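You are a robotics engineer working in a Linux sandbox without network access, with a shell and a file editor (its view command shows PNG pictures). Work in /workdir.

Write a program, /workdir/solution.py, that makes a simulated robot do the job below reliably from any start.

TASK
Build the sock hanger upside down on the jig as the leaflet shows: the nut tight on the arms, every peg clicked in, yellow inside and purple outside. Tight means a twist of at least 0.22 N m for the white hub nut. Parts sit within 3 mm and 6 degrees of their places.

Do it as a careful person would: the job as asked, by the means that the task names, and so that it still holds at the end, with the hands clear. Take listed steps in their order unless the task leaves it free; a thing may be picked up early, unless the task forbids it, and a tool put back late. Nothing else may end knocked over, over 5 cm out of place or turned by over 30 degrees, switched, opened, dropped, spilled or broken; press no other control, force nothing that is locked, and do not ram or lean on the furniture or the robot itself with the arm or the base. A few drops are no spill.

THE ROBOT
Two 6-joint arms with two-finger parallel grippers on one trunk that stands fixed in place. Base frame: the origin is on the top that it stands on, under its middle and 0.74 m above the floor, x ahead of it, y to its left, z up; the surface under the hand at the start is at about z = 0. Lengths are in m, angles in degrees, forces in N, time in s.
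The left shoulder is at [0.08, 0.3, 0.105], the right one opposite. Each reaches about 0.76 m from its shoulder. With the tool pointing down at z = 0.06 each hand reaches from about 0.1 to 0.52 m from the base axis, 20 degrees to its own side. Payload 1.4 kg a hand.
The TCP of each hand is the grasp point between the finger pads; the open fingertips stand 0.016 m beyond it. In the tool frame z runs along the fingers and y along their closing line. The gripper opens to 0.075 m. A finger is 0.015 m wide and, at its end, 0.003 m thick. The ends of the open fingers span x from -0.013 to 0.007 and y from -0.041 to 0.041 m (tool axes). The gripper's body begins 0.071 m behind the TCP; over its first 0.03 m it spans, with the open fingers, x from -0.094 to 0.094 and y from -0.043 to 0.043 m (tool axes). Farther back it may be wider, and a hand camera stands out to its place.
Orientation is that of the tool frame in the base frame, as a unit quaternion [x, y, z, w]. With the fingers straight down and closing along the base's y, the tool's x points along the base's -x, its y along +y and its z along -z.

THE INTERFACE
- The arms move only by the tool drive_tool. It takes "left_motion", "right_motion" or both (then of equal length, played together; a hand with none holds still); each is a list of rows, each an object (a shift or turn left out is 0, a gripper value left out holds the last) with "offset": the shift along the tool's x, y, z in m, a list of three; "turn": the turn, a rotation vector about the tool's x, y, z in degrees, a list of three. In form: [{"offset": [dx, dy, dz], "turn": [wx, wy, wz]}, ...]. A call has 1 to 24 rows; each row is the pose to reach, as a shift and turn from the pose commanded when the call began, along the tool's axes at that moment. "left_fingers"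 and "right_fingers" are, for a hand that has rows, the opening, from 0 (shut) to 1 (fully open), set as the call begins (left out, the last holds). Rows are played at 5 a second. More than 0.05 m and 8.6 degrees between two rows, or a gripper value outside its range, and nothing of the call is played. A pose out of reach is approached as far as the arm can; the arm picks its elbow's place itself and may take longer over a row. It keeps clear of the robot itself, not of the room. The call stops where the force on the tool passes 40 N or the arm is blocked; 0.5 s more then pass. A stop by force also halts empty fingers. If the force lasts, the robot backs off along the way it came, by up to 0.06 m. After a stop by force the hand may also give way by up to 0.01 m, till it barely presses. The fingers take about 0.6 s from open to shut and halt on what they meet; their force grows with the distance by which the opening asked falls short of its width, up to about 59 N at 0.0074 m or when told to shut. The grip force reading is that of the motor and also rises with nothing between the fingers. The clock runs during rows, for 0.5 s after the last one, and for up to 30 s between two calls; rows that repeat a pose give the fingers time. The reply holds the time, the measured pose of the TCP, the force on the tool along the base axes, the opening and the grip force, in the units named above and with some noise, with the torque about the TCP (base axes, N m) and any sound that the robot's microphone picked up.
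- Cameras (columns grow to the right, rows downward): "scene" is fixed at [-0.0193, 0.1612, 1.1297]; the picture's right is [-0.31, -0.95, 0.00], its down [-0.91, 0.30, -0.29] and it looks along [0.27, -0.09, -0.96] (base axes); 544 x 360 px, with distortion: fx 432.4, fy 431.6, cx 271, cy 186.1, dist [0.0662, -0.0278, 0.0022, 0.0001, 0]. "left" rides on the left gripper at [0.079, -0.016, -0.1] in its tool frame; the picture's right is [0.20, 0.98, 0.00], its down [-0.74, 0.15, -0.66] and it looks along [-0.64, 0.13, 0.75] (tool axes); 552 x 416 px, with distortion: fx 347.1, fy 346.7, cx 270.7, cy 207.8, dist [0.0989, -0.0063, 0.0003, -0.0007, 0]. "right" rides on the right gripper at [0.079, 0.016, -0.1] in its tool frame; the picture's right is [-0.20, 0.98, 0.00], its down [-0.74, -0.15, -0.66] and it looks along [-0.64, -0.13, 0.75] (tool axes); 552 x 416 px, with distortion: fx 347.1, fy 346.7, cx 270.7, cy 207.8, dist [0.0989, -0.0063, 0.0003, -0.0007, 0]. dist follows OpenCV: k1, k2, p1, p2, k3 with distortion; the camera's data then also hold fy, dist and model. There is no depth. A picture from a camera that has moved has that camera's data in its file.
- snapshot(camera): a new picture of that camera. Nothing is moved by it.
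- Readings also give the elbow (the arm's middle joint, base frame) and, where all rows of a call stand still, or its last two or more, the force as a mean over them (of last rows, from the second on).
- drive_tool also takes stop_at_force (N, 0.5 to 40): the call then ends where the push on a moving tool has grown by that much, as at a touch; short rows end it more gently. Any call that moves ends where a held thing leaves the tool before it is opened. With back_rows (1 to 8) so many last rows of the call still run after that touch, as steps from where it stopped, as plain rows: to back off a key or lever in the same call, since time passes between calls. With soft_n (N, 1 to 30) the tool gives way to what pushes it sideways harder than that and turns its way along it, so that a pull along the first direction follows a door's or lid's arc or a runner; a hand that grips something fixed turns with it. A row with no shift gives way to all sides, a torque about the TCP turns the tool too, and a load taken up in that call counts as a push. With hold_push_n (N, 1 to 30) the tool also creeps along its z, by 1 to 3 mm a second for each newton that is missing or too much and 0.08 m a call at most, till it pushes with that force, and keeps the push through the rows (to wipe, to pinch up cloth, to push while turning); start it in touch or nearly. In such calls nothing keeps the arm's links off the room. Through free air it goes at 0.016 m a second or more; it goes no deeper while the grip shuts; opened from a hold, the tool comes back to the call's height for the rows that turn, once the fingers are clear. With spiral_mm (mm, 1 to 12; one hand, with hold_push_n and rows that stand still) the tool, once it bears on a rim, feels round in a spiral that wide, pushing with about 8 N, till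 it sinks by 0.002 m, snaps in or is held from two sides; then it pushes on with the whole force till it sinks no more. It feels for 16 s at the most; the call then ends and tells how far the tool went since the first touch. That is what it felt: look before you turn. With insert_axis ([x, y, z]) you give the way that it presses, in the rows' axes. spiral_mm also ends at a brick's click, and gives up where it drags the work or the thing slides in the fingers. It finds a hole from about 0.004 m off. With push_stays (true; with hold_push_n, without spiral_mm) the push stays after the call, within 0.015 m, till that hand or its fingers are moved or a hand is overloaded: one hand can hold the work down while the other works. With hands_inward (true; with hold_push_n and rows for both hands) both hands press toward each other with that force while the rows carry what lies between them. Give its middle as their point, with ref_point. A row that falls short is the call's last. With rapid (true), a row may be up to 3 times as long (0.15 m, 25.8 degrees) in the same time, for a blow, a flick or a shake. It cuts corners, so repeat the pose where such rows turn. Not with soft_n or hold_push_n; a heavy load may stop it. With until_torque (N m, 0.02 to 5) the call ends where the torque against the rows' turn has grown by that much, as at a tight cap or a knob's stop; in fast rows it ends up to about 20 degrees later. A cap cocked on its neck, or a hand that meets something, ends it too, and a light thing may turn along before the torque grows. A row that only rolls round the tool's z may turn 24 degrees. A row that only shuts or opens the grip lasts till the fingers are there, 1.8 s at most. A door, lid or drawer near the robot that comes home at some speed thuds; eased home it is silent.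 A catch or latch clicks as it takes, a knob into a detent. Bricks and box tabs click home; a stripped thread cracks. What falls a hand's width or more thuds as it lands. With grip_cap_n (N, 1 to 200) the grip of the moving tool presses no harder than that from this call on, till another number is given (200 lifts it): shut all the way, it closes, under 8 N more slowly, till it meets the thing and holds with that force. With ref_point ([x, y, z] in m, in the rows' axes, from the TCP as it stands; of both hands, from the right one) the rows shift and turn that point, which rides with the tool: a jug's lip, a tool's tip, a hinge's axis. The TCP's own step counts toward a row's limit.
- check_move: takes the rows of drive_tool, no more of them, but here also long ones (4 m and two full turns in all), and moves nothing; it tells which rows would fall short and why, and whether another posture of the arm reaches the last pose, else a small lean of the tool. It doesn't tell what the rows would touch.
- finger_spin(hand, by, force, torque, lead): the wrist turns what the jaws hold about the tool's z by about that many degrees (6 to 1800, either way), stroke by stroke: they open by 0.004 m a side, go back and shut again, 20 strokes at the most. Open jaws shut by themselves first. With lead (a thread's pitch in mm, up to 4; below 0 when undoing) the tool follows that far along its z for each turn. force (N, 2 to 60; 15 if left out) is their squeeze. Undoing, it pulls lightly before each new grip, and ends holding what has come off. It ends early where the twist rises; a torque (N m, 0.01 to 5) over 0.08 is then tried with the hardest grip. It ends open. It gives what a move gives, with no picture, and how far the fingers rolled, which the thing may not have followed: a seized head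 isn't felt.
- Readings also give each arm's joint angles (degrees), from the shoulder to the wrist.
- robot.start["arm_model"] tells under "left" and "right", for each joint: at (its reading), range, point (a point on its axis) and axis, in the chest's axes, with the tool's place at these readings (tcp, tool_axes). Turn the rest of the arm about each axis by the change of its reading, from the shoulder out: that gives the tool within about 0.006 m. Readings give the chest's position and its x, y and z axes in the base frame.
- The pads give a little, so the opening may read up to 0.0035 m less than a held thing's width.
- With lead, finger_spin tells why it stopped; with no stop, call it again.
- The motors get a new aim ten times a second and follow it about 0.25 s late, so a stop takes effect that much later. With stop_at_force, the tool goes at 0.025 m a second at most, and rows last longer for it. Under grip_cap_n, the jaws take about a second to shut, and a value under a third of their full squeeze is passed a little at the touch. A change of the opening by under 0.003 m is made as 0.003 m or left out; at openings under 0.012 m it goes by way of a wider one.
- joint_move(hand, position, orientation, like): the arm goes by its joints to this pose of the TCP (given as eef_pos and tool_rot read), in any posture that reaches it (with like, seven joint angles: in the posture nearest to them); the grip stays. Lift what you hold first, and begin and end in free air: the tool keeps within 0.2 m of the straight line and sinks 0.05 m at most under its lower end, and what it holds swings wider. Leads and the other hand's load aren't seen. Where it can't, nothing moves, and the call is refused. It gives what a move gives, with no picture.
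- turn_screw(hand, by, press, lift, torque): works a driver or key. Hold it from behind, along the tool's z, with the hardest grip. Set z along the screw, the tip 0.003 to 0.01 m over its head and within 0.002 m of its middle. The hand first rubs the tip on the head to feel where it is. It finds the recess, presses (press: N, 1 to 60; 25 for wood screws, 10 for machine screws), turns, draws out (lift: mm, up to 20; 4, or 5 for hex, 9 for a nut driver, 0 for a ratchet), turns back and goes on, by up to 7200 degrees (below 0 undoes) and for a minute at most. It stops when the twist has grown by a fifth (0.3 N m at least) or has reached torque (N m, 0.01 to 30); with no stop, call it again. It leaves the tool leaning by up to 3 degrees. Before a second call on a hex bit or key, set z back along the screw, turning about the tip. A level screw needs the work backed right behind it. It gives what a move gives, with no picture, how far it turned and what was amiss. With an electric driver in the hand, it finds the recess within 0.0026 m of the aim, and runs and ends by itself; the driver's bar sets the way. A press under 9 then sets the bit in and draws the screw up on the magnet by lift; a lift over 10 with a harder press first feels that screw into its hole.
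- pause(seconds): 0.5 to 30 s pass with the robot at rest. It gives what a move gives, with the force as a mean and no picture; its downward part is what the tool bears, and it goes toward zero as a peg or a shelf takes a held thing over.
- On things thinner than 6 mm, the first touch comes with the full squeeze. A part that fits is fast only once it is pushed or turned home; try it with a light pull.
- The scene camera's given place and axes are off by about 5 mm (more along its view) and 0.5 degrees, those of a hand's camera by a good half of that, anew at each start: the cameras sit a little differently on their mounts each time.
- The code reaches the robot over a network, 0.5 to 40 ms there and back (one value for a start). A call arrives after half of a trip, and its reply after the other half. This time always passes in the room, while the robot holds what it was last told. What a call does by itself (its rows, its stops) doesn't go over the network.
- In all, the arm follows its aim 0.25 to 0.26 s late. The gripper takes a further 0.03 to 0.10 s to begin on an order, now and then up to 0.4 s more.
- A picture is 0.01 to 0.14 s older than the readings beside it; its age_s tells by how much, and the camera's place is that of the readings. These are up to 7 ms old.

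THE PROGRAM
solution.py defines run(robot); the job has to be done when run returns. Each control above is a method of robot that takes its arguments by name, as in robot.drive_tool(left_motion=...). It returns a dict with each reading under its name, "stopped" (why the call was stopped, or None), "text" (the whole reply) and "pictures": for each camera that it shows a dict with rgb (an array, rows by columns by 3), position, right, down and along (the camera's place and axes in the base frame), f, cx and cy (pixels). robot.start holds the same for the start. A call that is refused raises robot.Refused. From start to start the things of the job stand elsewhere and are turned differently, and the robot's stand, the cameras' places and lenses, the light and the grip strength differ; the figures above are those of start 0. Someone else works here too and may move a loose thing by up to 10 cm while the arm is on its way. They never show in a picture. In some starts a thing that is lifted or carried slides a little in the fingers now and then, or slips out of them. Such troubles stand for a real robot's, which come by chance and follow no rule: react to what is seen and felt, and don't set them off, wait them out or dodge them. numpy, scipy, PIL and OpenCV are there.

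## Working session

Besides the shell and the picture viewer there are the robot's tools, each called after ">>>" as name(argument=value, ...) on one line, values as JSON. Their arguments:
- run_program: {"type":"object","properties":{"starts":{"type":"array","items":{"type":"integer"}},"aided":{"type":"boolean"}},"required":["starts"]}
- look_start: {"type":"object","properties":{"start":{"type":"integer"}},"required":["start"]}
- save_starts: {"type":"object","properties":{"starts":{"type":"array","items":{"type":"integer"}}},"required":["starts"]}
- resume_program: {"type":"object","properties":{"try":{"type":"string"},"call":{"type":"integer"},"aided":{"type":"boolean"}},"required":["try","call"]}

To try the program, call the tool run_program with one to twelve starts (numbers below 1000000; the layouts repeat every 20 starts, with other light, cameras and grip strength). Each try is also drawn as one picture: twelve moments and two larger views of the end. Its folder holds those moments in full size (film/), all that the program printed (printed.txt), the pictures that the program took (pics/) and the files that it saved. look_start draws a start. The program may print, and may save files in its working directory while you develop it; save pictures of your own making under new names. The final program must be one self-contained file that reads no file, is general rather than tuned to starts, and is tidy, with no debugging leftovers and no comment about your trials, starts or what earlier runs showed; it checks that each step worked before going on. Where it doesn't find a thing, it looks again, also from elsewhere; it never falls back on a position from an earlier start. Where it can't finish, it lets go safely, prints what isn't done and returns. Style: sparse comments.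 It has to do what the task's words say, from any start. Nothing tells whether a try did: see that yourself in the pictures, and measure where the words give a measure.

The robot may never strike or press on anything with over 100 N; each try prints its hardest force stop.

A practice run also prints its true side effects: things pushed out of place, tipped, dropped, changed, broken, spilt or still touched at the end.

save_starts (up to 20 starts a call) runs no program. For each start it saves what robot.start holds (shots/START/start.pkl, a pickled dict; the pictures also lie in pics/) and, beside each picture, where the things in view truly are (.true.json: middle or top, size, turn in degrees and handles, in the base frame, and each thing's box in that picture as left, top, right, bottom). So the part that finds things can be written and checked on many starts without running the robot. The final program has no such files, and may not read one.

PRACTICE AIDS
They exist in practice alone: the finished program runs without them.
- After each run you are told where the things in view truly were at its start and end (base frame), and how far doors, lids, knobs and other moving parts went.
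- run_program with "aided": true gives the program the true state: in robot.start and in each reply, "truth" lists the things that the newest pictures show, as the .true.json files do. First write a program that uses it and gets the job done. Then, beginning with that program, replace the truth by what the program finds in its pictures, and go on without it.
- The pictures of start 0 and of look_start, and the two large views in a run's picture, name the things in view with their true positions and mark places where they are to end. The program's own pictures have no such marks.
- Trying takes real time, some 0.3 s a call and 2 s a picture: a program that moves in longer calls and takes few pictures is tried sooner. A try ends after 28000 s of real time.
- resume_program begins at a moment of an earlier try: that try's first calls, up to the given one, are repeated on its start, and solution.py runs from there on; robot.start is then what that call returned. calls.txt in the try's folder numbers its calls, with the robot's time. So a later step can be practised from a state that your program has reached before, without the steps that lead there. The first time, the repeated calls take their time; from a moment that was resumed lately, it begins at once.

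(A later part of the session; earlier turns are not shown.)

```bash
cd /workdir && cat src/plan.py
```

```text
# ---------------------------------------------------------------- planning

Grasp = namedtuple("Grasp", "tool width cost entry opening", defaults=(None, None))
Move = namedtuple("Move", "hand grasp seat cost stops")

PAD = np.array([-0.003, 0.0, 0.006])
GAPE, LET_GO, HOVER = 0.014, 0.01, 0.012
REGRASP_COST = 3.0


class Seat(namedtuple("Seat", "holder local depth final")):
    """A place for a part, in the axes of the thing that takes it, and how deep it goes in."""

    @property
    def pose(self):
        return self.holder.pose @ self.local


def pinches(point, closing, inward, leans, width, cost=0.0, floor=-100.0):
    """Grasps at a point (mm), leaning about the closing line, with the fingers above a floor."""
    for lean, flip in itertools.product(leans, (1, -1)):
        z = about(closing, lean) @ inward
        T = frame(z, flip * np.cross(closing, z), np.divide(point, 1000)) @ pose(None, -PAD)
        lowest = apply(T, FINGER_RINGS[:2].reshape(-1, 3) / 1000)[:, 2].min()
        yield Grasp(shifted(T, UP * max(floor / 1000 - lowest, 0)), width / 1000, cost)


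def hub_grasps():
    for yaw in range(0, 180, 15):
        yield from pinches((0, 0, 28), direction(yaw), -UP, range(-70, 71, 10), 15.5, floor=15)
    for yaw in range(30, 360, 60):
        out = direction(yaw)
        yield from pinches(35 * out + 5.5 * UP, UP, -out, range(-45, 46, 15), 11.1, 0.3)
    for x in (-13, 0, 13):
        yield from pinches((x, 0, -13), direction(90), UP, range(-45, 46, 15), 12, 0.6)
    yield from pinches((14, 0, -42), direction(90), UP, range(-105, 106, 15), 5.5, 1.2)


def arm_grasps():
    leans = range(-50, 51, 10)
    for x in (40, 56, 76, 100):
        for grasp in pinches((x, 0, 0), direction(90), -UP, leans, 14, ((x - 48) / 40) ** 2, 2.5):
            yield grasp._replace(cost=grasp.cost + 0.6 * (grasp.tool[0, 0] > 0))
    for x, roll in itertools.product((5, 56), (0, 90, 180, 270)):
        over = spun(np.eye(4), (1, 0, 0), roll, (0, 0, ARM_HEIGHT / 2000))
        for grasp in pinches((x, 0, 0), direction(90), -UP, leans, 14.5, 2.0, 2.5):
            yield grasp._replace(tool=over @ grasp.tool)


def nut_grasps():
    for yaw in range(0, 180, 15):
        yield from pinches((0, 0, 0), direction(yaw), -UP, range(-70, 71, 10), 34.4, floor=6.5)
        yield from pinches((0, 0, 2), direction(yaw), UP, range(-90, 91, 15), 54, 1.0)


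def peg_grasps():
    yield from pinches((0, 0, 36), direction(90), -UP, range(-90, 91, 10), 11.8, 0.2)
    yield from pinches((0, 0, 34), direction(0), -UP, range(-90, 91, 10), 15.5)


@functools.lru_cache(maxsize=None)
def grasps_of(kind):
    def fits(grasp):
        jaws = hand_shape("left", math.ceil(grasp.width * 500 + 1) * 2)
        return jaws.clearance(apply(inv(grasp.tool), kind.shape.probes), 0.01) > 0

    make = {HUB: hub_grasps, ARM: arm_grasps, NUT: nut_grasps, PEG: peg_grasps}[kind]
    return [grasp._replace(entry=grasp.tool, opening=grasp.width + GAPE)
            for grasp in make() if fits(grasp)]


def awkwardness(hand, poses, depths, tools):
    """Cost of every grasp at every pose, infinite where the arm can't come, lift and leave."""
    tools = np.asarray(poses)[:, None] @ np.asarray(tools)
    costs = np.full(tools.shape[:2], np.inf, np.float32)
    low = np.array([(0.099, 0, -0.084, 1), (-0.099, 0.047, -0.059, 1), (-0.099, -0.047, -0.059, 1)])
    likely = (tools[..., 2, 2] < -0.3) & ((tools[..., 2, :] @ low.T).min(-1) > 0.002)
    tools, lifted, backed = tools[likely], tools[likely], tools[likely]
    lifted[:, 2, 3] += np.asarray(depths)[np.nonzero(likely)[0]] + HOVER
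    backed[:, :3, 3] -= STANDOFF * tools[:, :3, 2]
    q, room = hand.solve(np.array([tools, lifted, backed]))
    room, lean = room.min(0), np.degrees(np.arccos(-tools[:, 2, 2].clip(-1, 1)))
    strain = (lean / 35) ** 2 + ((q[0, :, 4] - 90) / 45) ** 2 + (q[0, :, 5] / 200) ** 2
    costs[likely] = np.where(room > 4, strain + 6 / room.clip(1), np.inf)
    return costs


class Planner:
    """Chooses hand, grasp and seat for a part, by way of rests on the table where needed."""

    def __init__(self, hands, part, shunned=()):
        self.part, self.world, self.shunned = part, hands[0].world, shunned
        self.held = part.parent in hands
        self.hands = [part.parent, part.parent.other] if self.held else hands
        self.grasps = grasps_of(part.kind)
        if self.held:
            tool, width = inv(part.local), part.parent.posture.opening
            self.grasps = [Grasp(tool, width, 0.0, tool, width), *self.grasps]
        self.rooms = [Room(hand, [part]) for hand in self.hands]
        self.origin = Seat(part, np.eye(4), self.world.sunk(part), False)

    def workable(self, room, seat, grasp):
        tool, opening = seat.pose @ grasp.tool, grasp.width + LET_GO
        if seat is self.origin:
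            tool, opening = seat.pose @ grasp.entry, grasp.opening
        lifted = shifted(tool, UP * (seat.depth + HOVER))
        poses = [tool, lifted, *(shifted(tool, -d * tool[:3, 2]) for d in (STANDOFF / 2, STANDOFF))]
        margin = -0.001 if self.held and grasp is self.grasps[0] else 0.0015
        return all(room.pose_clearance(T, opening, False) > margin for T in poses)

    def skewed(self, count=8000):
        """Grasps that come at the part askew, so that it turns into line as the fingers shut."""
        T, rng, shape = self.part.pose, self.world.rng, self.part.kind.shape
        plain = [grasp for grasp in self.grasps if (T @ grasp.tool)[2, 2] < -0.4]
        plain = [plain[k] for k in rng.integers(len(plain), size=count)]
        skews = rng.uniform(-1, 1, (count, 7)) * rng.uniform(0.1, 1, (count, 1)) ** 0.5
        grasps = []
        for grasp, (yaw, sway, lean, x, y, z, gape) in zip(plain, skews):
            tool = grasp.tool @ spun(np.eye(4), (0, 1, 0), 6 * lean, PAD)
            entry, pivot = T @ tool, apply(T @ tool, (0, 0, 0.01))
            entry = spun(entry, np.cross(entry[:3, 1], UP), 25 * sway, pivot)
            entry = spun(entry, UP, 50 * yaw, pivot)
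            out = pose(None, (0.004 * x, 0, -0.005 * abs(z)))
            cost = grasp.cost / 2 + 2 + 2 * (yaw ** 2 + 2 * sway ** 2 + z ** 2)
            grasps.append(Grasp(tool @ out, grasp.width, cost,
                                inv(T) @ entry @ out @ flat(0, 0.008 * y, 0, 0),
                                min(grasp.opening + 0.03 * abs(yaw) + 0.006 * gape, 0.075)))
        found = []
        for hand, room in zip(self.hands, self.rooms):
            costs = awkwardness(hand, [T], [self.origin.depth], [g.entry for g in grasps])[0]
            costs += [grasp.cost for grasp in grasps]
            usable = (grasps[k] for k in np.argsort(costs)[:min(np.isfinite(costs).sum(), 1500)]
                      if hand.shape(grasps[k].opening - 0.002).clearance(
                          apply(inv(grasps[k].entry), shape.probes), 0.01) > 0.002
                      and self.workable(room, self.origin, grasps[k]))
            found += itertools.islice(usable, 25)
        return found

    def plan(self, seats):
        """The next move on the cheapest way to one of the final seats, or None."""
        seats = [self.origin, *seats]
        final = np.array([seat.final for seat in seats])
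        poses, depths = [seat.pose for seat in seats], [seat.depth for seat in seats]
        tools, _, _, entries, _ = zip(*self.grasps)
        costs = np.array([np.vstack([awkwardness(hand, poses[:1], depths, entries),
                                     awkwardness(hand, poses[1:], depths[1:], tools)])
                          for hand in self.hands])
        costs[:, final] *= 1.5
        effort = np.array([[grasp.cost + 2 * sum(
            hand is other and gap(grasp.entry, bad.entry)[1] < 12 for other, bad in self.shunned)
            for grasp in self.grasps] for hand in self.hands], np.float32)[:, None]
        checked, anew = set(), effort.copy()
        if self.held:
            costs[:, 0], checked = np.inf, {(0, 0, 0)}
            costs[0, 0, 0], anew[..., 0] = 0, np.inf
        for _ in range(400):
            left = np.where(final, 0, np.inf).astype(np.float32)
            for _ in range(3):
                onward = (costs + left[:, None]).min(1, keepdims=True) + anew
                left = np.minimum(left, (costs + onward).min((0, 2)) + REGRASP_COST)
                left[0] = np.inf
            totals = costs[:, :1] + effort + costs + left[:, None]
            h, s, g = np.unravel_index(totals.argmin(), totals.shape)
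            if np.isinf(totals[h, s, g]):
                return None
            move = self.hands[h], self.grasps[g], seats[s], totals[h, s, g]
            touches = [(h, 0, g), (h, s, g)]
            while not final[s] and len(touches) < 10:
                totals, here = costs[:, s:s + 1] + anew + costs + left[:, None], s
                h, s, g = np.unravel_index(totals.argmin(), totals.shape)
                touches += [(h, here, g), (h, s, g)]
            if all(self._holds(touch, seats, costs, checked) for touch in touches):
                return Move(*move, [seats[s] for _, s, _ in touches[2::2]])
        return None

    def _holds(self, touch, seats, costs, checked):
        """Check a grasp for collisions; if it fails, weed out more of those at the same seat."""
        h, s, g = touch
        others = [k for k in np.argsort(costs[h, s]) if (h, s, k) not in checked]
        for k in [g, *others[:len(seats) // 100]]:
            if (h, s, k) not in checked and np.isfinite(costs[h, s, k]):
                checked.add((h, s, k))
                if not self.workable(self.rooms[h], seats[s], self.grasps[k]):
                    costs[h, s, k] = np.inf
            if np.isfinite(costs[touch]):
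                return True
        return False

    def rests(self, attitudes=None):
        """Free places where the part can be put down to be taken anew."""
        world, kind, room = self.world, self.part.kind, self.rooms[0]
        yaws = range(0, 360, 30)
        seats = [Seat(world.tray, flat(*np.divide(hole, 1000), yaw), STEM / 1000, False)
                 for hole in world.free_holes() if kind is PEG for yaw in yaws]
        radius = kind.shape.radius + 0.02
        column = Shape([lathe([(1000 * radius, 3), (1000 * radius, 100)], n=10)], step=2)
        marks = [hand.foot for hand in (self.hands[0], self.hands[0].other)]
        marks += [thing.centre for thing in world.present()] + world.former_places
        table = cv2.convexHull(np.float32(marks)[:, :2].copy())
        tops = np.array([world.support(SPOTS + radius * direction(yaw)) for yaw in yaws])
        near = np.linalg.norm(SPOTS[:, None] - marks[:2], axis=2).min(1) < 0.48
        level = (SPOTS + np.outer(tops[0], UP))[near & (tops.std(0) < 1e-6)]
        spots = []
        for spot in world.rng.permutation(level):
            if (cv2.pointPolygonTest(table, tuple(spot[:2]), True) > -0.03
                    and all(np.linalg.norm(spot - other) > 0.07 for other in spots)
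                    and room.clearance(column, pose(None, spot)) > 0):
                spots.append(spot)
        back = inv(world.jig.pose)
        return seats + [Seat(world.jig, back @ flat(*spot, yaw) @ rest, 0.0, False)
                        for spot in spots for rest in attitudes or kind.steady
                        for yaw in (yaws[:1] if kind is NUT and rest[2, 2] > 0.9 else yaws)]

    def unload(self, stops=()):
        """A move that puts the held part down, if need be in a way that it can't stay in."""
        T = self.part.pose
        rests = [*stops, *self.rests()]
        lowest = apply(T, self.part.kind.shape.corners)[:, 2].min()
        T = shifted(T, -np.append(self.part.centre[:2], lowest))
        for seats in (rests, self.rests([T])):
            move = self.plan([seat._replace(final=True) for seat in seats])
            if move:
                return move._replace(seat=move.seat._replace(final=False))
        return None

    def best(self, goals, stops=()):
        move = self.plan(goals)
        if move is None or move.cost > REGRASP_COST + 5:
            seats = [*goals, *stops, *self.rests()]
            move = self.plan(seats) or move
            if not self.held and (move is None or len(self.shunned) > 1):
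                self.grasps = self.grasps + self.skewed()
                move = self.plan(seats) or move
        return move


def next_pair(hands, parts, places):
    """Match parts to places, and return the match for the place that is hardest to reach."""
    world, grasps = hands[0].world, grasps_of(parts[0].kind)
    tools = [grasp.tool for grasp in grasps]
    picks = np.array([awkwardness(hand, [part.pose for part in parts],
                                  [world.sunk(part) for part in parts], tools) for hand in hands])
    picks += [grasp.cost for grasp in grasps]
    puts = np.array([[awkwardness(hand, [seat.pose for seat in place],
                                  [seat.depth for seat in place], tools).min(0)
                      for place in places] for hand in hands])
    hardness = puts.min((0, 2)).clip(0, 20)
    apart = picks.min((0, 2)).clip(0, 20)[:, None] + hardness + REGRASP_COST
    costs = np.minimum((picks[:, :, None] + puts[:, None]).min((0, 3)), apart)
    costs += 0.01 * np.outer(picks.min((0, 2)).clip(0, 20), hardness)
    p, s = max(zip(*linear_sum_assignment(costs)), key=lambda pair: hardness[pair[1]])
    return parts[p], places[s]
```

```bash
cd /workdir && cat src/world.py
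```

```text
# ------------------------------------------------------- what is known where

Posture = namedtuple("Posture", "joints slack opening")

CAMERA_MOUNT = {
    "left": pose(rotation(np.radians((-34.36, -27.97, 74.7))), (0.079, -0.016, -0.1)),
    "right": pose(rotation(np.radians((-29.4, -36.2, 96.85))), (0.079, 0.016, -0.1))}
DRIFT = np.array([0.045, 0.03, 0.02, 0.035, 0.05, 0.03])
USUAL_JOINTS = np.array([0.0, 26.0, 75.0, 80.0, 90.0, 0.0])
SPOTS = np.mgrid[-0.05:0.8:0.015, -0.9:0.9:0.015, 0:1].reshape(3, -1).T
LAYERS = np.array([0.014, 0.066])
SLIP = spread(3, 0.1, 3, 0.3, 8, 0.3)
SLIPS = [pose(about((0, 1, 0), turn), (x, 0, z)) for turn in (0, 15, -15, 35, -35)
         for x in (0, 0.008, -0.008) for z in (0, 0.008)]


class Belief:
    """One Kalman filter over the arms' geometry and the poses of all things."""

    def __init__(self):
        self.nodes, self.cov = [], np.zeros((0, 0))

    def enrol(self, node, size):
        self.nodes.append(node)
        self.cov = np.pad(self.cov, (0, size))
        return slice(len(self.cov) - size, len(self.cov))

    def reset(self, node, cov):
        self.cov[node.slot] = self.cov[:, node.slot] = 0
        self.cov[node.slot, node.slot] = cov

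    def relative(self, thing, camera):
        """Sensitivity and covariance of a thing's pose as a camera sees it."""
        H = adjoint(inv(thing.pose)) @ (thing.jacobian() - camera.jacobian())
        return H, H @ self.cov @ H.T + thing.kind.noise

    def update(self, H, cov, fit):
        gain = np.linalg.solve(cov, H @ self.cov).T
        self.cov -= gain @ (cov - fit.cov) @ gain.T
        self.cov = (self.cov + self.cov.T) / 2
        change = gain @ fit.step
        for node in self.nodes:
            if node.known:
                node.correct(change[node.slot])


class Node:
    """An uncertain pose that rides on its parent's."""

    def __init__(self, belief, size=6):
        self.belief, self.slot = belief, belief.enrol(self, size)
        self.parent = self.local = None

    @property
    def known(self):
        return self.local is not None

    @property
    def pose(self):
        return self.parent.pose @ self.local if self.parent else self.local

    def put(self, T, cov, axes=None, parent=None):
        self.parent, self.local = parent, inv(parent.pose) @ T if parent else T
        self.belief.reset(self, 0)
        self.loosen(cov, axes)

    def hand_to(self, parent):
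        """Let it ride on another parent from where it is."""
        T, cov = self.pose, self.belief.cov
        H = adjoint(inv(T)) @ (self.jacobian() - parent.jacobian())
        cov[self.slot] = H @ cov
        cov[:, self.slot] = cov @ H.T
        self.parent, self.local = parent, inv(parent.pose) @ T

    def loosen(self, cov, axes=None):
        A = np.eye(6) if axes is None else adjoint(inv(self.pose) @ axes)
        self.belief.cov[self.slot, self.slot] += A @ cov @ A.T

    def jacobian(self):
        J = self.parent.jacobian() if self.parent else np.zeros((6, len(self.belief.cov)))
        J[:, self.slot] = self.own_jacobian()
        return J

    def own_jacobian(self):
        return adjoint(self.pose)

    def correct(self, change):
        self.local = nudged(self.local, change)


class Thing(Node):
    def __init__(self, belief, kind, colour):
        super().__init__(belief)
        self.kind, self.colour = kind, colour
        self.edge_colour = colour if kind.marks is kind.shape else None
        self.seen_in = self.seat = self.last_place = None
        self.share = self.clearest = 0.0

    def __str__(self):
        return f"{self.colour} peg" if self.kind is PEG else self.kind.name

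    @property
    def centre(self):
        return apply(self.pose, self.kind.shape.centre)

    @property
    def top(self):
        return np.append(self.centre[:2], apply(self.pose, self.kind.shape.corners)[:, 2].max())

    @property
    def loose(self):
        return self.known and not self.seat and not isinstance(self.parent, Linkage)

    def lay(self, T, shift, turn):
        """Take it to rest at T, give or take a shift (mm) and a turn on its support."""
        self.put(T, self.kind.play)
        self.loosen(spread(shift, shift, 0.1, 0.05, 0.05, turn), pose(None, self.centre))

    def relabel(self, twin):
        A, cov = adjoint(inv(twin)), self.belief.cov
        self.local = self.local @ twin
        cov[self.slot] = A @ cov[self.slot]
        cov[:, self.slot] = cov[:, self.slot] @ A.T

    def unsettle(self, shift):
        if isinstance(self.parent, Thing):
            return self.parent.unsettle(shift / 2)
        turn = math.degrees(shift / 1000 / self.kind.shape.radius)
        free = 1.0 if self.parent or self.kind is HUB else 0.1
        self.loosen(spread(shift, shift, free * shift, free * turn, free * turn, turn),
                    pose(None, self.centre))

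    def forget(self):
        self.parent = self.local = self.seen_in = self.seat = None
        self.clearest = 0.0


class Linkage(Node):
    """An arm's true tool pose: each joint has an offset, a sag, a backlash and a drift."""

    def __init__(self, belief, side):
        super().__init__(belief, 24)
        self.side, self.foot = side, np.array([0.06, 0.3 * SIDE[side], 0.0])
        self.parent, self.camera = Node(belief), Node(belief)
        self.parent.local = spun(flat(0.002, 0, 0, 0), (0, 1, 0), -0.9, self.foot + 0.064 * UP)
        self.camera.parent, self.camera.local = self, CAMERA_MOUNT[side]
        tool, points, axes = chain(side, USUAL_JOINTS)
        self.recentring = -twists(points - tool[:3, 3], axes)[:3] * (0, 0, 0, 1, 0.8, 0.8)
        self.errors = np.zeros((4, 6))
        self.errors[0, 1:3], self.errors[2, 0] = 0.25, 0.09
        self.errors[1] = 0, 0.05, 0, 0.5, 1.27, 0
        self.parts = [Thing(belief, kind, "black") for kind in (*FINGERS, RAIL)]
        self.posture = self.load = self.other = None
        self.doubt()

    def doubt(self, share=1.0):
        """Give up all, or a share, of the trust in what has been learned about the arm."""
        if share == 1:
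            for node in (self, self.parent, self.camera):
                self.belief.reset(node, 0)
        offset, sag = (0.6, 0.5, 0.5, 2, 1.6, 2.7), (0, 0.02, 0.02, 0.12, 0.2, 0.2)
        deviations = share * np.r_[offset, sag, 0.04, [0.02] * 5, DRIFT]
        self.belief.cov[self.slot, self.slot] += np.diag(deviations ** 2)
        self.parent.loosen(share ** 2 * spread(4, 3, 2, 0.2, 0.4, 0), pose(None, self.foot))
        self.camera.loosen(share ** 2 * spread(2.7, 2.7, 4, 0.2, 0.2, 0.2))

    def read(self, reply):
        q = np.delete(reply[f"{self.side}_joint angles"], 2)
        tool, points, axes = chain(self.side, q)
        J = twists(points - tool[:3, 3], axes)[:3] * 1000
        miss = (reply[f"{self.side}_eef_pos"] - tool[:3, 3]) * 1000
        q = q + J.T @ np.linalg.solve(J @ J.T + 4 * np.eye(3), miss)
        slack = self.slack_at(q) if self.posture else np.zeros(6)
        self.take(Posture(q, slack, reply[f"{self.side}_gripper_width"]))

    def slack_at(self, q):
        return np.clip(self.posture.slack - (q - self.posture.joints) / 0.17, -1, 1)

    def drift_kept(self, q):
        return np.exp(-abs(q - self.posture.joints) / 3)

    def bias_at(self, q):
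        causes = np.ones(6), gravity_torques(self.side, q), self.slack_at(q), self.drift_kept(q)
        return (self.errors * causes).sum(0)

    def take(self, posture):
        if self.posture:
            kept = self.drift_kept(posture.joints)
            drift = np.arange(self.slot.stop - 6, self.slot.stop)
            self.errors[3] *= kept
            self.belief.cov[drift] *= kept[:, None]
            self.belief.cov[:, drift] *= kept
            self.belief.cov[drift, drift] += (1 - kept ** 2) * DRIFT ** 2
        self.posture = posture
        self.causes = np.array([np.ones(6), gravity_torques(self.side, posture.joints),
                                posture.slack, np.ones(6)])
        for part, s in zip(self.parts, (0.5, -0.5, 0)):
            part.parent, part.local = self, pose(None, (0, s * posture.opening, 0))
        self.correct(np.zeros(24))

    def correct(self, change):
        self.errors += change.reshape(4, 6)
        self.bias = (self.errors * self.causes).sum(0)
        tool, *self.joint_axes = chain(self.side, self.posture.joints + self.bias)
        self.local = shifted(tool, self.recentring @ self.errors[0])

    def links(self, q):
        """The tool's pose, and the centres of spheres that cover the arm."""
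        tool, (_, shoulder, elbow, nod, wrist, _), axes = chain(self.side, q + self.bias)
        crook = elbow + 0.06 * about(axes[2], -76.2) @ unit(nod - elbow)
        centres = [*np.linspace(shoulder, elbow, 6), *np.linspace(crook, nod, 4),
                   wrist - 0.062 * axes[4]]
        return self.base @ tool, apply(self.base, centres)

    @property
    def base(self):
        return self.parent.pose @ pose(None, self.recentring @ self.errors[0])

    def own_jacobian(self):
        J = np.tile(twists(*self.joint_axes), 4) * self.causes.ravel()
        J[:3, :6] += self.recentring
        return adjoint(self.parent.pose) @ J


def screened(eye, pts, things):
    blocked = np.zeros(len(pts), bool)
    for thing in things:
        back = inv(thing.pose)
        blocked |= thing.kind.shape.blocks(apply(back, eye), apply(back, pts))
    return blocked


def replayed(views):
    """Each view in turn, with its arm's model set back to the posture it had then."""
    for view in views:
        now = view.hand.posture
        view.hand.take(view.posture)
        yield view
        view.hand.take(now)


class World:
    """Finds the things in the hand cameras' pictures and keeps track of them."""

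    def __init__(self, belief):
        self.belief, self.rng = belief, np.random.default_rng(0)
        self.jig, self.block = Thing(belief, JIG, "slot"), Thing(belief, BLOCK, "slot")
        self.tray, self.leaflet = Thing(belief, TRAY, "pegs"), Thing(belief, LEAFLET, "white")
        self.hub, self.nut = Thing(belief, HUB, "white"), Thing(belief, NUT, "white")
        self.arms = [Thing(belief, ARM, "teal") for _ in range(6)]
        self.pegs = [Thing(belief, PEG, colour) for colour in PEG_HOLES for _ in range(6)]
        self.parts = [self.hub, self.nut, *self.arms, *self.pegs]
        self.things = [self.jig, *self.arms, self.block, self.hub, self.nut, *self.pegs,
                       self.tray, self.leaflet]
        self.former_places = []
        self.traces = {t.colour: np.zeros((2, len(LAYERS), len(SPOTS))) for t in self.things}

    def present(self):
        return [thing for thing in self.things if thing.known]

    def axes(self):
        """The jig's place, with x across the slot and away from the robot."""
        axes = self.jig.pose @ flat(0, 0, 0, 90)
        return axes @ flat(0, 0, 0, 0 if axes[:2, 0] @ (axes[:2, 3] + (0.3, 0)) > 0 else 180)

    def support(self, pts):
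        """Height of the top under each point."""
        height = np.zeros(np.shape(pts)[:-1])
        for stand in (self.jig, self.block, self.tray):
            top = stand.kind.shape.high
            if stand.known:
                over = (abs(apply(inv(stand.pose), pts)) < top)[..., :2].all(-1)
                height = np.maximum(height, top[2] * over)
        return height[()]

    def sunk(self, part):
        """How far a part has to be lifted to come free of what it stands in."""
        upright = part.kind in (HUB, PEG) and part.pose[2, 2] > 0.9
        if part.parent is self.hub:
            return 0.009 if part.kind is ARM else 0.014
        return -part.kind.shape.low[2] if upright else 0.0

    def free_holes(self):
        pegs = [apply(inv(self.tray.pose), peg.centre) for peg in self.pegs if peg.known]
        return [hole for hole in TRAY_HOLES
                if np.linalg.norm(1000 * np.array(pegs) - hole - 15 * UP, axis=1).min() > 35]

    def hidden(self, view, skip, pts):
        others = [other for other in view.hand.parts + self.present() if other is not skip]
        return screened(view.camera[:3, 3], pts, others)

    def edges(self, view, thing, T):
        """The thing's edge samples that the view would show if it were at T."""
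        shape, eye = thing.kind.shape, apply(inv(T), view.camera[:3, 3])
        index, contour, lands = shape.outline(eye)
        points, tangents = shape.points[index], shape.tangents[index]
        uv, ahead = view.project(apply(T, [points, points + tangents]))
        length = np.linalg.norm(ahead - uv, axis=1) * (points[:, 2] > thing.kind.fitted_above)
        use = np.flatnonzero(shape.rank[index] < length / (3 if thing.edge_colour else 5))
        use = use[~shape.blocks(eye, points[use])]
        total = max(len(use), 1)
        use = use[view.lookup(view.inside, uv[use])]
        use = use[~self.hidden(view, thing, apply(T, points[use]))]
        return Edges(points[use], tangents[use], lands[use], contour[use], shape.rim[index[use]],
                     len(use) / total)

    def refine(self, view, thing, prior, cov, start, reach):
        for width in ([reach, 3] if reach > 5 else [reach]):
            edges = self.edges(view, thing, start)
            if len(edges.points) < 20:
                return None, edges.share
            fit = view.fit(edges, thing.edge_colour, prior, cov, start, width)
            start = fit.pose
        return fit, edges.share

    def patch(self, view, thing, centre, reach, mask=None):
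        mask = view.colours[thing.colour] if mask is None else mask
        return Patch(view, mask, centre, thing.kind.marks.radius, reach,
                     functools.partial(self.hidden, view, thing))

    def track(self, view, thing, least_share=0.25):
        """Update a thing from a view: True if it is there, False if not, None if unclear."""
        T, kind = thing.pose, thing.kind
        probes = kind.shape.probes[::7]
        uv = view.project(apply(T, probes))
        shown = view.lookup(view.inside, uv)
        far = np.linalg.norm(thing.centre - view.camera[:3, 3]) > 0.3 + 5 * kind.shape.radius
        if far or shown.mean() < 0.6 * least_share:
            return None
        H, cov = self.belief.relative(thing, view.hand.camera)
        moves = [view.project(apply(nudged(T, d), probes[shown])) - uv[shown]
                 for d in np.linalg.cholesky(cov).T]
        doubt = min(2.5 * math.sqrt(np.square(moves).sum((0, 2)).mean()) + 1.5, 60)
        start, reach = T, doubt
        if kind is TRAY and doubt > 6 or (
                kind is PEG and doubt > 0.018 * view.pixels_per_metre(thing.centre)
                and isinstance(thing.parent, Thing)):
            return None
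        if doubt > 9 and kind not in (*FINGERS, LEAFLET):
            patch = self.patch(view, thing, apply(T, kind.marks.centre), doubt)
            _, moved, share, cover = patch.match(kind.marks, T)
            if share > 0.6 and cover > 0.6:
                start, reach = moved, 6 + doubt / 5
            elif doubt > 18:
< truncated lines 347-386 >
... thing's expected silhouette that has its colour, if that can be seen."""
        uv = np.argwhere(view.silhouette([thing], 0))[::7, ::-1]
        if len(uv) < 25 or np.linalg.norm(thing.centre - view.camera[:3, 3]) > 0.4:
            return None
        depth = apply(inv(view.camera), thing.centre)[2] + 0.5 * thing.kind.shape.radius
        rays = np.column_stack([(uv - view.middle) / view.focal, np.ones(len(uv))])
        pts, floor = apply(view.camera, rays * depth), self.support(thing.centre) + 0.003
        pts = np.where(pts[:, 2:] < floor, view.ground(uv, floor), pts)
        shown = view.lookup(view.inside, uv) & ~self.hidden(view, thing, pts)
        shown &= view.lookup(view.colours["black"], uv) < 0.5
        framed = view.lookup(view.inside, view.project(apply(thing.pose, thing.kind.shape.probes)))
        if depth < 0.05 or shown.mean() < 0.6 or framed.mean() < 0.5:
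            return None
        return view.lookup(view.colours[thing.colour], uv[shown]).mean()

    def check_slip(self, view, part):
        """Start afresh on a held part's pose where another one explains the view better."""
        T, tool = part.pose, view.hand.pose
        cov, A = self.belief.relative(part, view.hand.camera)[1], adjoint(inv(T) @ tool)
        stay, _ = self.refine(view, part, T, cov, T, 7)
        if stay is None or self.obscured(view.hand, tool) > 0.3:
            return
        best = stay._replace(score=stay.score + 0.06)
        for slip, reach in itertools.product(SLIPS, (7, 20)):
            start = tool @ slip @ part.local
            fit, _ = self.refine(view, part, start, cov + A @ SLIP @ A.T, start, reach)
            if fit and fit.score > best.score and fit.count > 0.6 * stay.count:
                best = fit
            if reach > 7 and best.score > 1.1 * part.kind.score:
                break
        moved = (np.array(gap(best.pose, stay.pose)) > (0.001, 1.5)).any()
        if moved and best.score > 0.85 * part.kind.score:
            note("slip", stay.score, best.score, gap(best.pose, T))  # DEV
            part.local = inv(tool) @ best.pose
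            part.loosen(SLIP / 4, tool)

    def obscured(self, hand, tool):
        """Share of a hand's load that other things would hide from its camera."""
        pts = apply(tool @ hand.load.local, hand.load.kind.shape.probes[::3])
        eye = (tool @ hand.camera.local)[:3, 3]
        others = [thing for thing in self.present() if thing is not hand.load]
        return np.average(screened(eye, pts, others), weights=np.square(pts - eye).sum(1) ** -2)

    def update(self, view):
        """Take in a new view: measure what is known, drop what has gone, find what is missing."""
        for part in self.parts:
            if part.parent is view.hand:
                self.check_slip(view, part)
        self.observe(view)
        for part in self.parts:
            if part.known and part.seen_in is not view and part.loose:
                cover = self.cover(view, part)
                if cover is not None and cover < 0.25:
                    note("gone", part, cover)  # DEV
                    self.lose(part)
        self.discover(view, [*self.parts, self.block])
        if self.hub.loose and self.sunk(self.hub) and not self.block.known:
            self.locate_block([view])

    def discover(self, view, things):
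        """Try the missing ones of these things on the blobs that nothing known explains."""
        for colour in dict.fromkeys(thing.colour for thing in things if not thing.known):
            alike = [t for t in self.present() if t.edge_colour == colour]
            coloured = view.colours[colour] * view.inside
            mask = coloured * ~view.silhouette(alike, 3)
            solid = cv2.morphologyEx(np.uint8(mask > 0.5), cv2.MORPH_OPEN, np.ones((3, 3)))
            count, labels = cv2.connectedComponents(cv2.dilate(solid, np.ones((5, 5))))
            areas = np.bincount(labels[solid > 0], minlength=count)
            hints = np.zeros(mask.shape)
            for label in [k for k in np.argsort(-areas)[:12] if areas[k] > 30]:
                blob = (labels == label) * mask
                missing = {t.kind: t for t in things if t.colour == colour and not t.known}
                guesses = [(*match, thing) for thing in missing.values()
                           for match in self._guess(view, thing, blob, coloured - mask)]
                if missing and not self._explain(view, guesses, blob.sum()):
                    hints[labels == label] = view.on_wood(labels == label) if guesses else -1
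            spots = self.spots().reshape(-1, 3)
            uv = view.project(spots)
            shown = view.lookup(view.inside & ~view.gripper, uv)
            shown[shown] = ~self.hidden(view, None, spots[shown])
            weight = shown * (0.06 / np.square(spots - view.camera[:3, 3]).sum(1)).clip(0, 1)
            self.traces[colour] += np.reshape([weight * view.lookup(hints, uv), weight],
                                              self.traces[colour].shape)

    def spots(self):
        return SPOTS + UP * (self.support(SPOTS) + LAYERS[:, None])[..., None]

    def lose(self, part):
        if part.known:
            part.last_place = part.centre
            part.forget()
            near = np.linalg.norm((SPOTS - part.last_place)[:, :2], axis=1) < 0.3
            self.traces[part.colour][..., near] = 0

    def likely_spot(self, part):
        """Where to look for a part: at unexplained colour, else where nobody has looked yet."""
        origin = self.jig.centre if part.last_place is None else part.last_place
        reach = 0.35 if part.last_place is None else 0.1
        prior = 0.12 / (1 + np.square((SPOTS - origin)[:, :2] / reach).sum(1))
        layers = 2 if part is self.hub else 1
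        hits, looks = self.traces[part.colour][:, :layers]
        chance, spots = (hits + prior) / (looks + 0.4), self.spots()[:layers]
        chance[1:] -= 0.3 + 10 * self.support(SPOTS)
        for thing in self.present():
            if thing.colour == part.colour and thing in self.parts:
                chance *= thing.kind.shape.distance(apply(inv(thing.pose), spots[0])) > 0.02
        chance *= ramp(STAND.distance(spots[0]), 0.005, 0.03) * ramp(SPOTS[:, 0], -0.1, 0.1)
        chance *= np.hypot(SPOTS[:, 0] - 0.06, abs(SPOTS[:, 1]) - 0.3) < 0.78
        chance *= abs(apply(inv(self.axes()), SPOTS)[:, 0] + 0.05) < 0.41
        if self.leaflet.known:
            x, y, _ = apply(inv(self.leaflet.pose), SPOTS).T
            chance *= (x < -0.01) | (abs(y) > 0.23)
        spot = spots.reshape(-1, 3)[chance.argmax()]
        near = np.exp(-np.square((spots - spot) / 0.06).sum(2))
        looks += near * (0.5 + 0.5 * looks)
        return spot

    def _explain(self, view, guesses, area):
        guesses = [g for g in guesses if g[0] > 0.25 * area and g[2] > 0.75 and g[3] > 0.7]
        guesses.sort(key=lambda guess: -guess[0])
        best = None
        for gain, T, _, _, thing in guesses[:6 + len(guesses) // 10]:
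            thing.lay(T, 5, 5)
            cov = self.belief.relative(thing, view.hand.camera)[1]
            fit, _ = self.refine(view, thing, T, cov, T, 8 if thing.edge_colour else 20)
            thing.forget()
            merit = fit.score / thing.kind.score + gain / area if fit else 0
            if fit and (best is None or merit > best[0]):
                best = merit, thing, T, fit.pose
        if best is None:
            return False
        _, thing, T, fitted = best
        centre, goal = (apply(U, thing.kind.marks.centre) for U in (T, fitted))
        axis = 2 if math.hypot(*T[:2, 2]) > 0.5 else 0
        T = spun(T, UP, heading(fitted[:3, axis]) - heading(T[:3, axis]), centre)
        if thing.kind is HUB:
            T = T @ flat(0, 0, 0, heading(T[:3, :3].T @ fitted[:3, 0]))
        thing.lay(shifted(T, view.ground(view.project(goal), centre[2]) - centre), 2, 2)
        self.identify(view, thing)
        thing.lay(thing.pose, 30, 6)
        least_share = 0.3 if thing is self.jig else 0.55
        if not self._crowded(view, thing) and self.track(view, thing, least_share):
            note("found", view, thing)  # DEV
            return True
        thing.forget()
        return False

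    def _crowded(self, view, thing):
        reach = 0.04 if thing.kind is ARM else 0.008
        return any(other is not thing and other.kind is thing.kind and other.seen_in is not view
                   and np.linalg.norm(other.centre - thing.centre) < reach
                   for other in self.present())

    def _guess(self, view, thing, blob, claimed):
        uv, area = np.argwhere(blob > 0.5).mean(0)[::-1], blob.sum()
        kind, floor = thing.kind, 0.0
        if thing in self.parts:
            floor = next(top for top in (JIG_TOP / 1000, TRAY_TOP / 1000, 0.0)
                         if not top or self.support(view.ground(uv, top + 0.01)) == top)
        patches = {}
        for rest in kind.rests:
            standing = kind is HUB and rest[2, 2] > 0.9
            rest = shifted(rest, UP * (max(floor, BLOCK_TOP / 1000) if standing else floor))
            height = round(apply(rest, kind.marks.centre)[2], 3)
            spot = view.ground(uv, height)
            size = area / (kind.marks.radius * view.pixels_per_metre(spot)) ** 2
            if not (0.02 < size < 4 and np.linalg.norm(spot - view.hand.foot) < 0.85):
                continue
            if height not in patches:
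                reach = 0.45 * kind.marks.radius * view.pixels_per_metre(spot)
                patches[height] = self.patch(view, thing, spot, reach, blob + claimed / 2)
            round_one = kind is NUT and abs(rest[2, 2]) > 0.9
            step = 360 if round_one else 15 if thing.colour == "white" else 6
            for yaw in range(0, kind.period, step):
                yield patches[height].match(kind.marks, flat(*spot[:2], 0, yaw) @ rest)

    def locate_tray(self, views):
        """Search for the tray's pattern of pegs, and tell the colour in each hole."""
        cell = 0.005
        grid = np.moveaxis(np.mgrid[-0.1:0.8:cell, -0.8:0.8:cell, 0.045:0.061:0.015], 0, -1)
        yellow = purple = looks = 0.0
        for view in replayed(views):
            uv = view.project(grid)
            weight = view.lookup(view.inside & ~view.gripper, uv)
            weight = weight / np.square(grid - view.camera[:3, 3]).sum(-1)
            yellow += (view.lookup(view.colours["yellow"], uv) * weight).sum(-1)
            purple += (view.lookup(view.colours["purple"], uv) * weight).sum(-1)
            looks += weight.sum(-1)
        shade = cv2.GaussianBlur((yellow - purple) / (looks + 10), (0, 0), 1)
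        best = (0.15, None, None)
        for yaw in range(0, 180, 2):
            holes = np.round(apply(flat(0, 0, 0, yaw), TRAY_HOLES)[:, :2] / 1000 / cell).astype(int)
            score = np.mean([np.roll(abs(shade), -hole, (0, 1)) for hole in holes], axis=0)
            at = np.unravel_index(score.argmax(), score.shape)
            if score[at] > best[0]:
                best = score[at], flat(*grid[at][0, :2], 0, yaw), (holes + at) % shade.shape
        note("tray", best[0])  # DEV
        if best[1] is not None:
            self.tray.lay(best[1], 5, 2)
            for peg, k in zip(self.pegs, np.argsort(-shade[tuple(best[2].T)])):
                self.stand_in_tray(peg, k)

    def stand_in_tray(self, peg, k):
        hole = self.tray.pose @ pose(None, np.divide(TRAY_HOLES[k], 1000))
        peg.put(hole, spread(0.3, 0.3, 0.1, 0.7, 0.7, 3), parent=self.tray)

    def locate_leaflet(self, views):
        """Search behind the jig for the sheet, which is cooler in tone than all around it."""
        def border(x0, x1, y0, y1, out):
            loop = oblong(x0 - out, x1 + out, y0 - out, y1 + out, 0)
            return np.concatenate(np.linspace(loop, np.roll(loop, -1, 0), 7)[1:-1])

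        pairs = [np.concatenate([border(*LEAFLET_SHEET, out), border(*LEAFLET_SQUARE, -out)])
                 for out in (-6, 9)]
        axes = self.axes()
        poses = np.array([axes @ flat(x, y, 0, yaw) for x in np.arange(0.13, 0.31, 0.008)
                          for y in np.arange(-0.24, 0.245, 0.01) for yaw in range(-15, 16, 3)])
        pts = apply(LEAFLET_FACE, pairs) / 1000
        pts = np.einsum("nij,abj->anbi", poses[:, :3, :3], pts) + poses[:, None, :3, 3]
        score = np.zeros(len(poses))
        for view in replayed(views):
            if view.lookup(view.inside, view.project(pts[0, ::50])).mean() > 0.2:
                uv = view.project(pts)
                usable = view.inside & ~view.gripper & ~view.silhouette([self.jig], 2)
                paper, beside = view.lookup(view.warmth, uv)
                contrast = np.clip(beside - paper, -0.15, 0.15) * (paper < 0.1)
                score += (contrast * view.lookup(usable, uv).all(0)).sum(1)
        note("leaflet", score.max(), np.percentile(score, 99))  # DEV
        if score.max() > 2:
            self.leaflet.lay(poses[score.argmax()], 5, 1.5)

    def locate_block(self, views):
        """Search for the block under a standing hub, which hides its slot."""
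        best = (BLOCK.score, None)
        for view in replayed(views):
            if not self.track(view, self.hub, 0.7):
                continue
            for yaw, (x, y) in itertools.product((0, 60, 120), [(0, 0)] + [
                    (x, y) for x in np.linspace(-0.045, 0.045, 7) for y in (-0.037, 0.037)]):
                T = flat(*self.hub.pose[:2, 3], 0, heading(self.hub.pose[:3, 0]) + yaw)
                T = T @ flat(x, y, 0, 0)
                fit, share = self.refine(view, self.block, T, spread(6, 6, 0.5, 0.2, 0.2, 4), T, 12)
                if fit and share > 0.3 and fit.score > best[0]:
                    best = fit.score, flat(*fit.pose[:2, 3], 0, heading(fit.pose[:3, 0]))
        if best[1] is not None:
            self.block.lay(best[1], 2, 2)
            self.hub.clearest = 0.0

    def digest(self, views, wanted):
        """Calibrate the arms afresh from a set of views, and map the table."""
        for hand in {view.hand for view in views}:
            hand.doubt()
        for thing in self.present():
            if thing in wanted:
                thing.forget()
                self.traces[thing.colour] *= 0
            elif not thing.parent:
                thing.lay(thing.pose, 4, 1.5)
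        for view in replayed(views):
            if view.posture.opening > 0.03:
                for finger in view.hand.parts[:2]:
                    self.track(view, finger)
            self.observe(view)
            self.discover(view, wanted)

    def survey(self, views):
        self.digest(views, [*self.arms, self.jig, self.block])
        self.locate_tray(views)
        if self.jig.known:
            self.locate_leaflet(views)
        self.digest(views, [*self.arms, self.hub, self.nut])
        if self.hub.known and self.hub.pose[2, 2] > 0.9 and not self.block.known:
            self.locate_block(views)
        self.digest(views, [])
```

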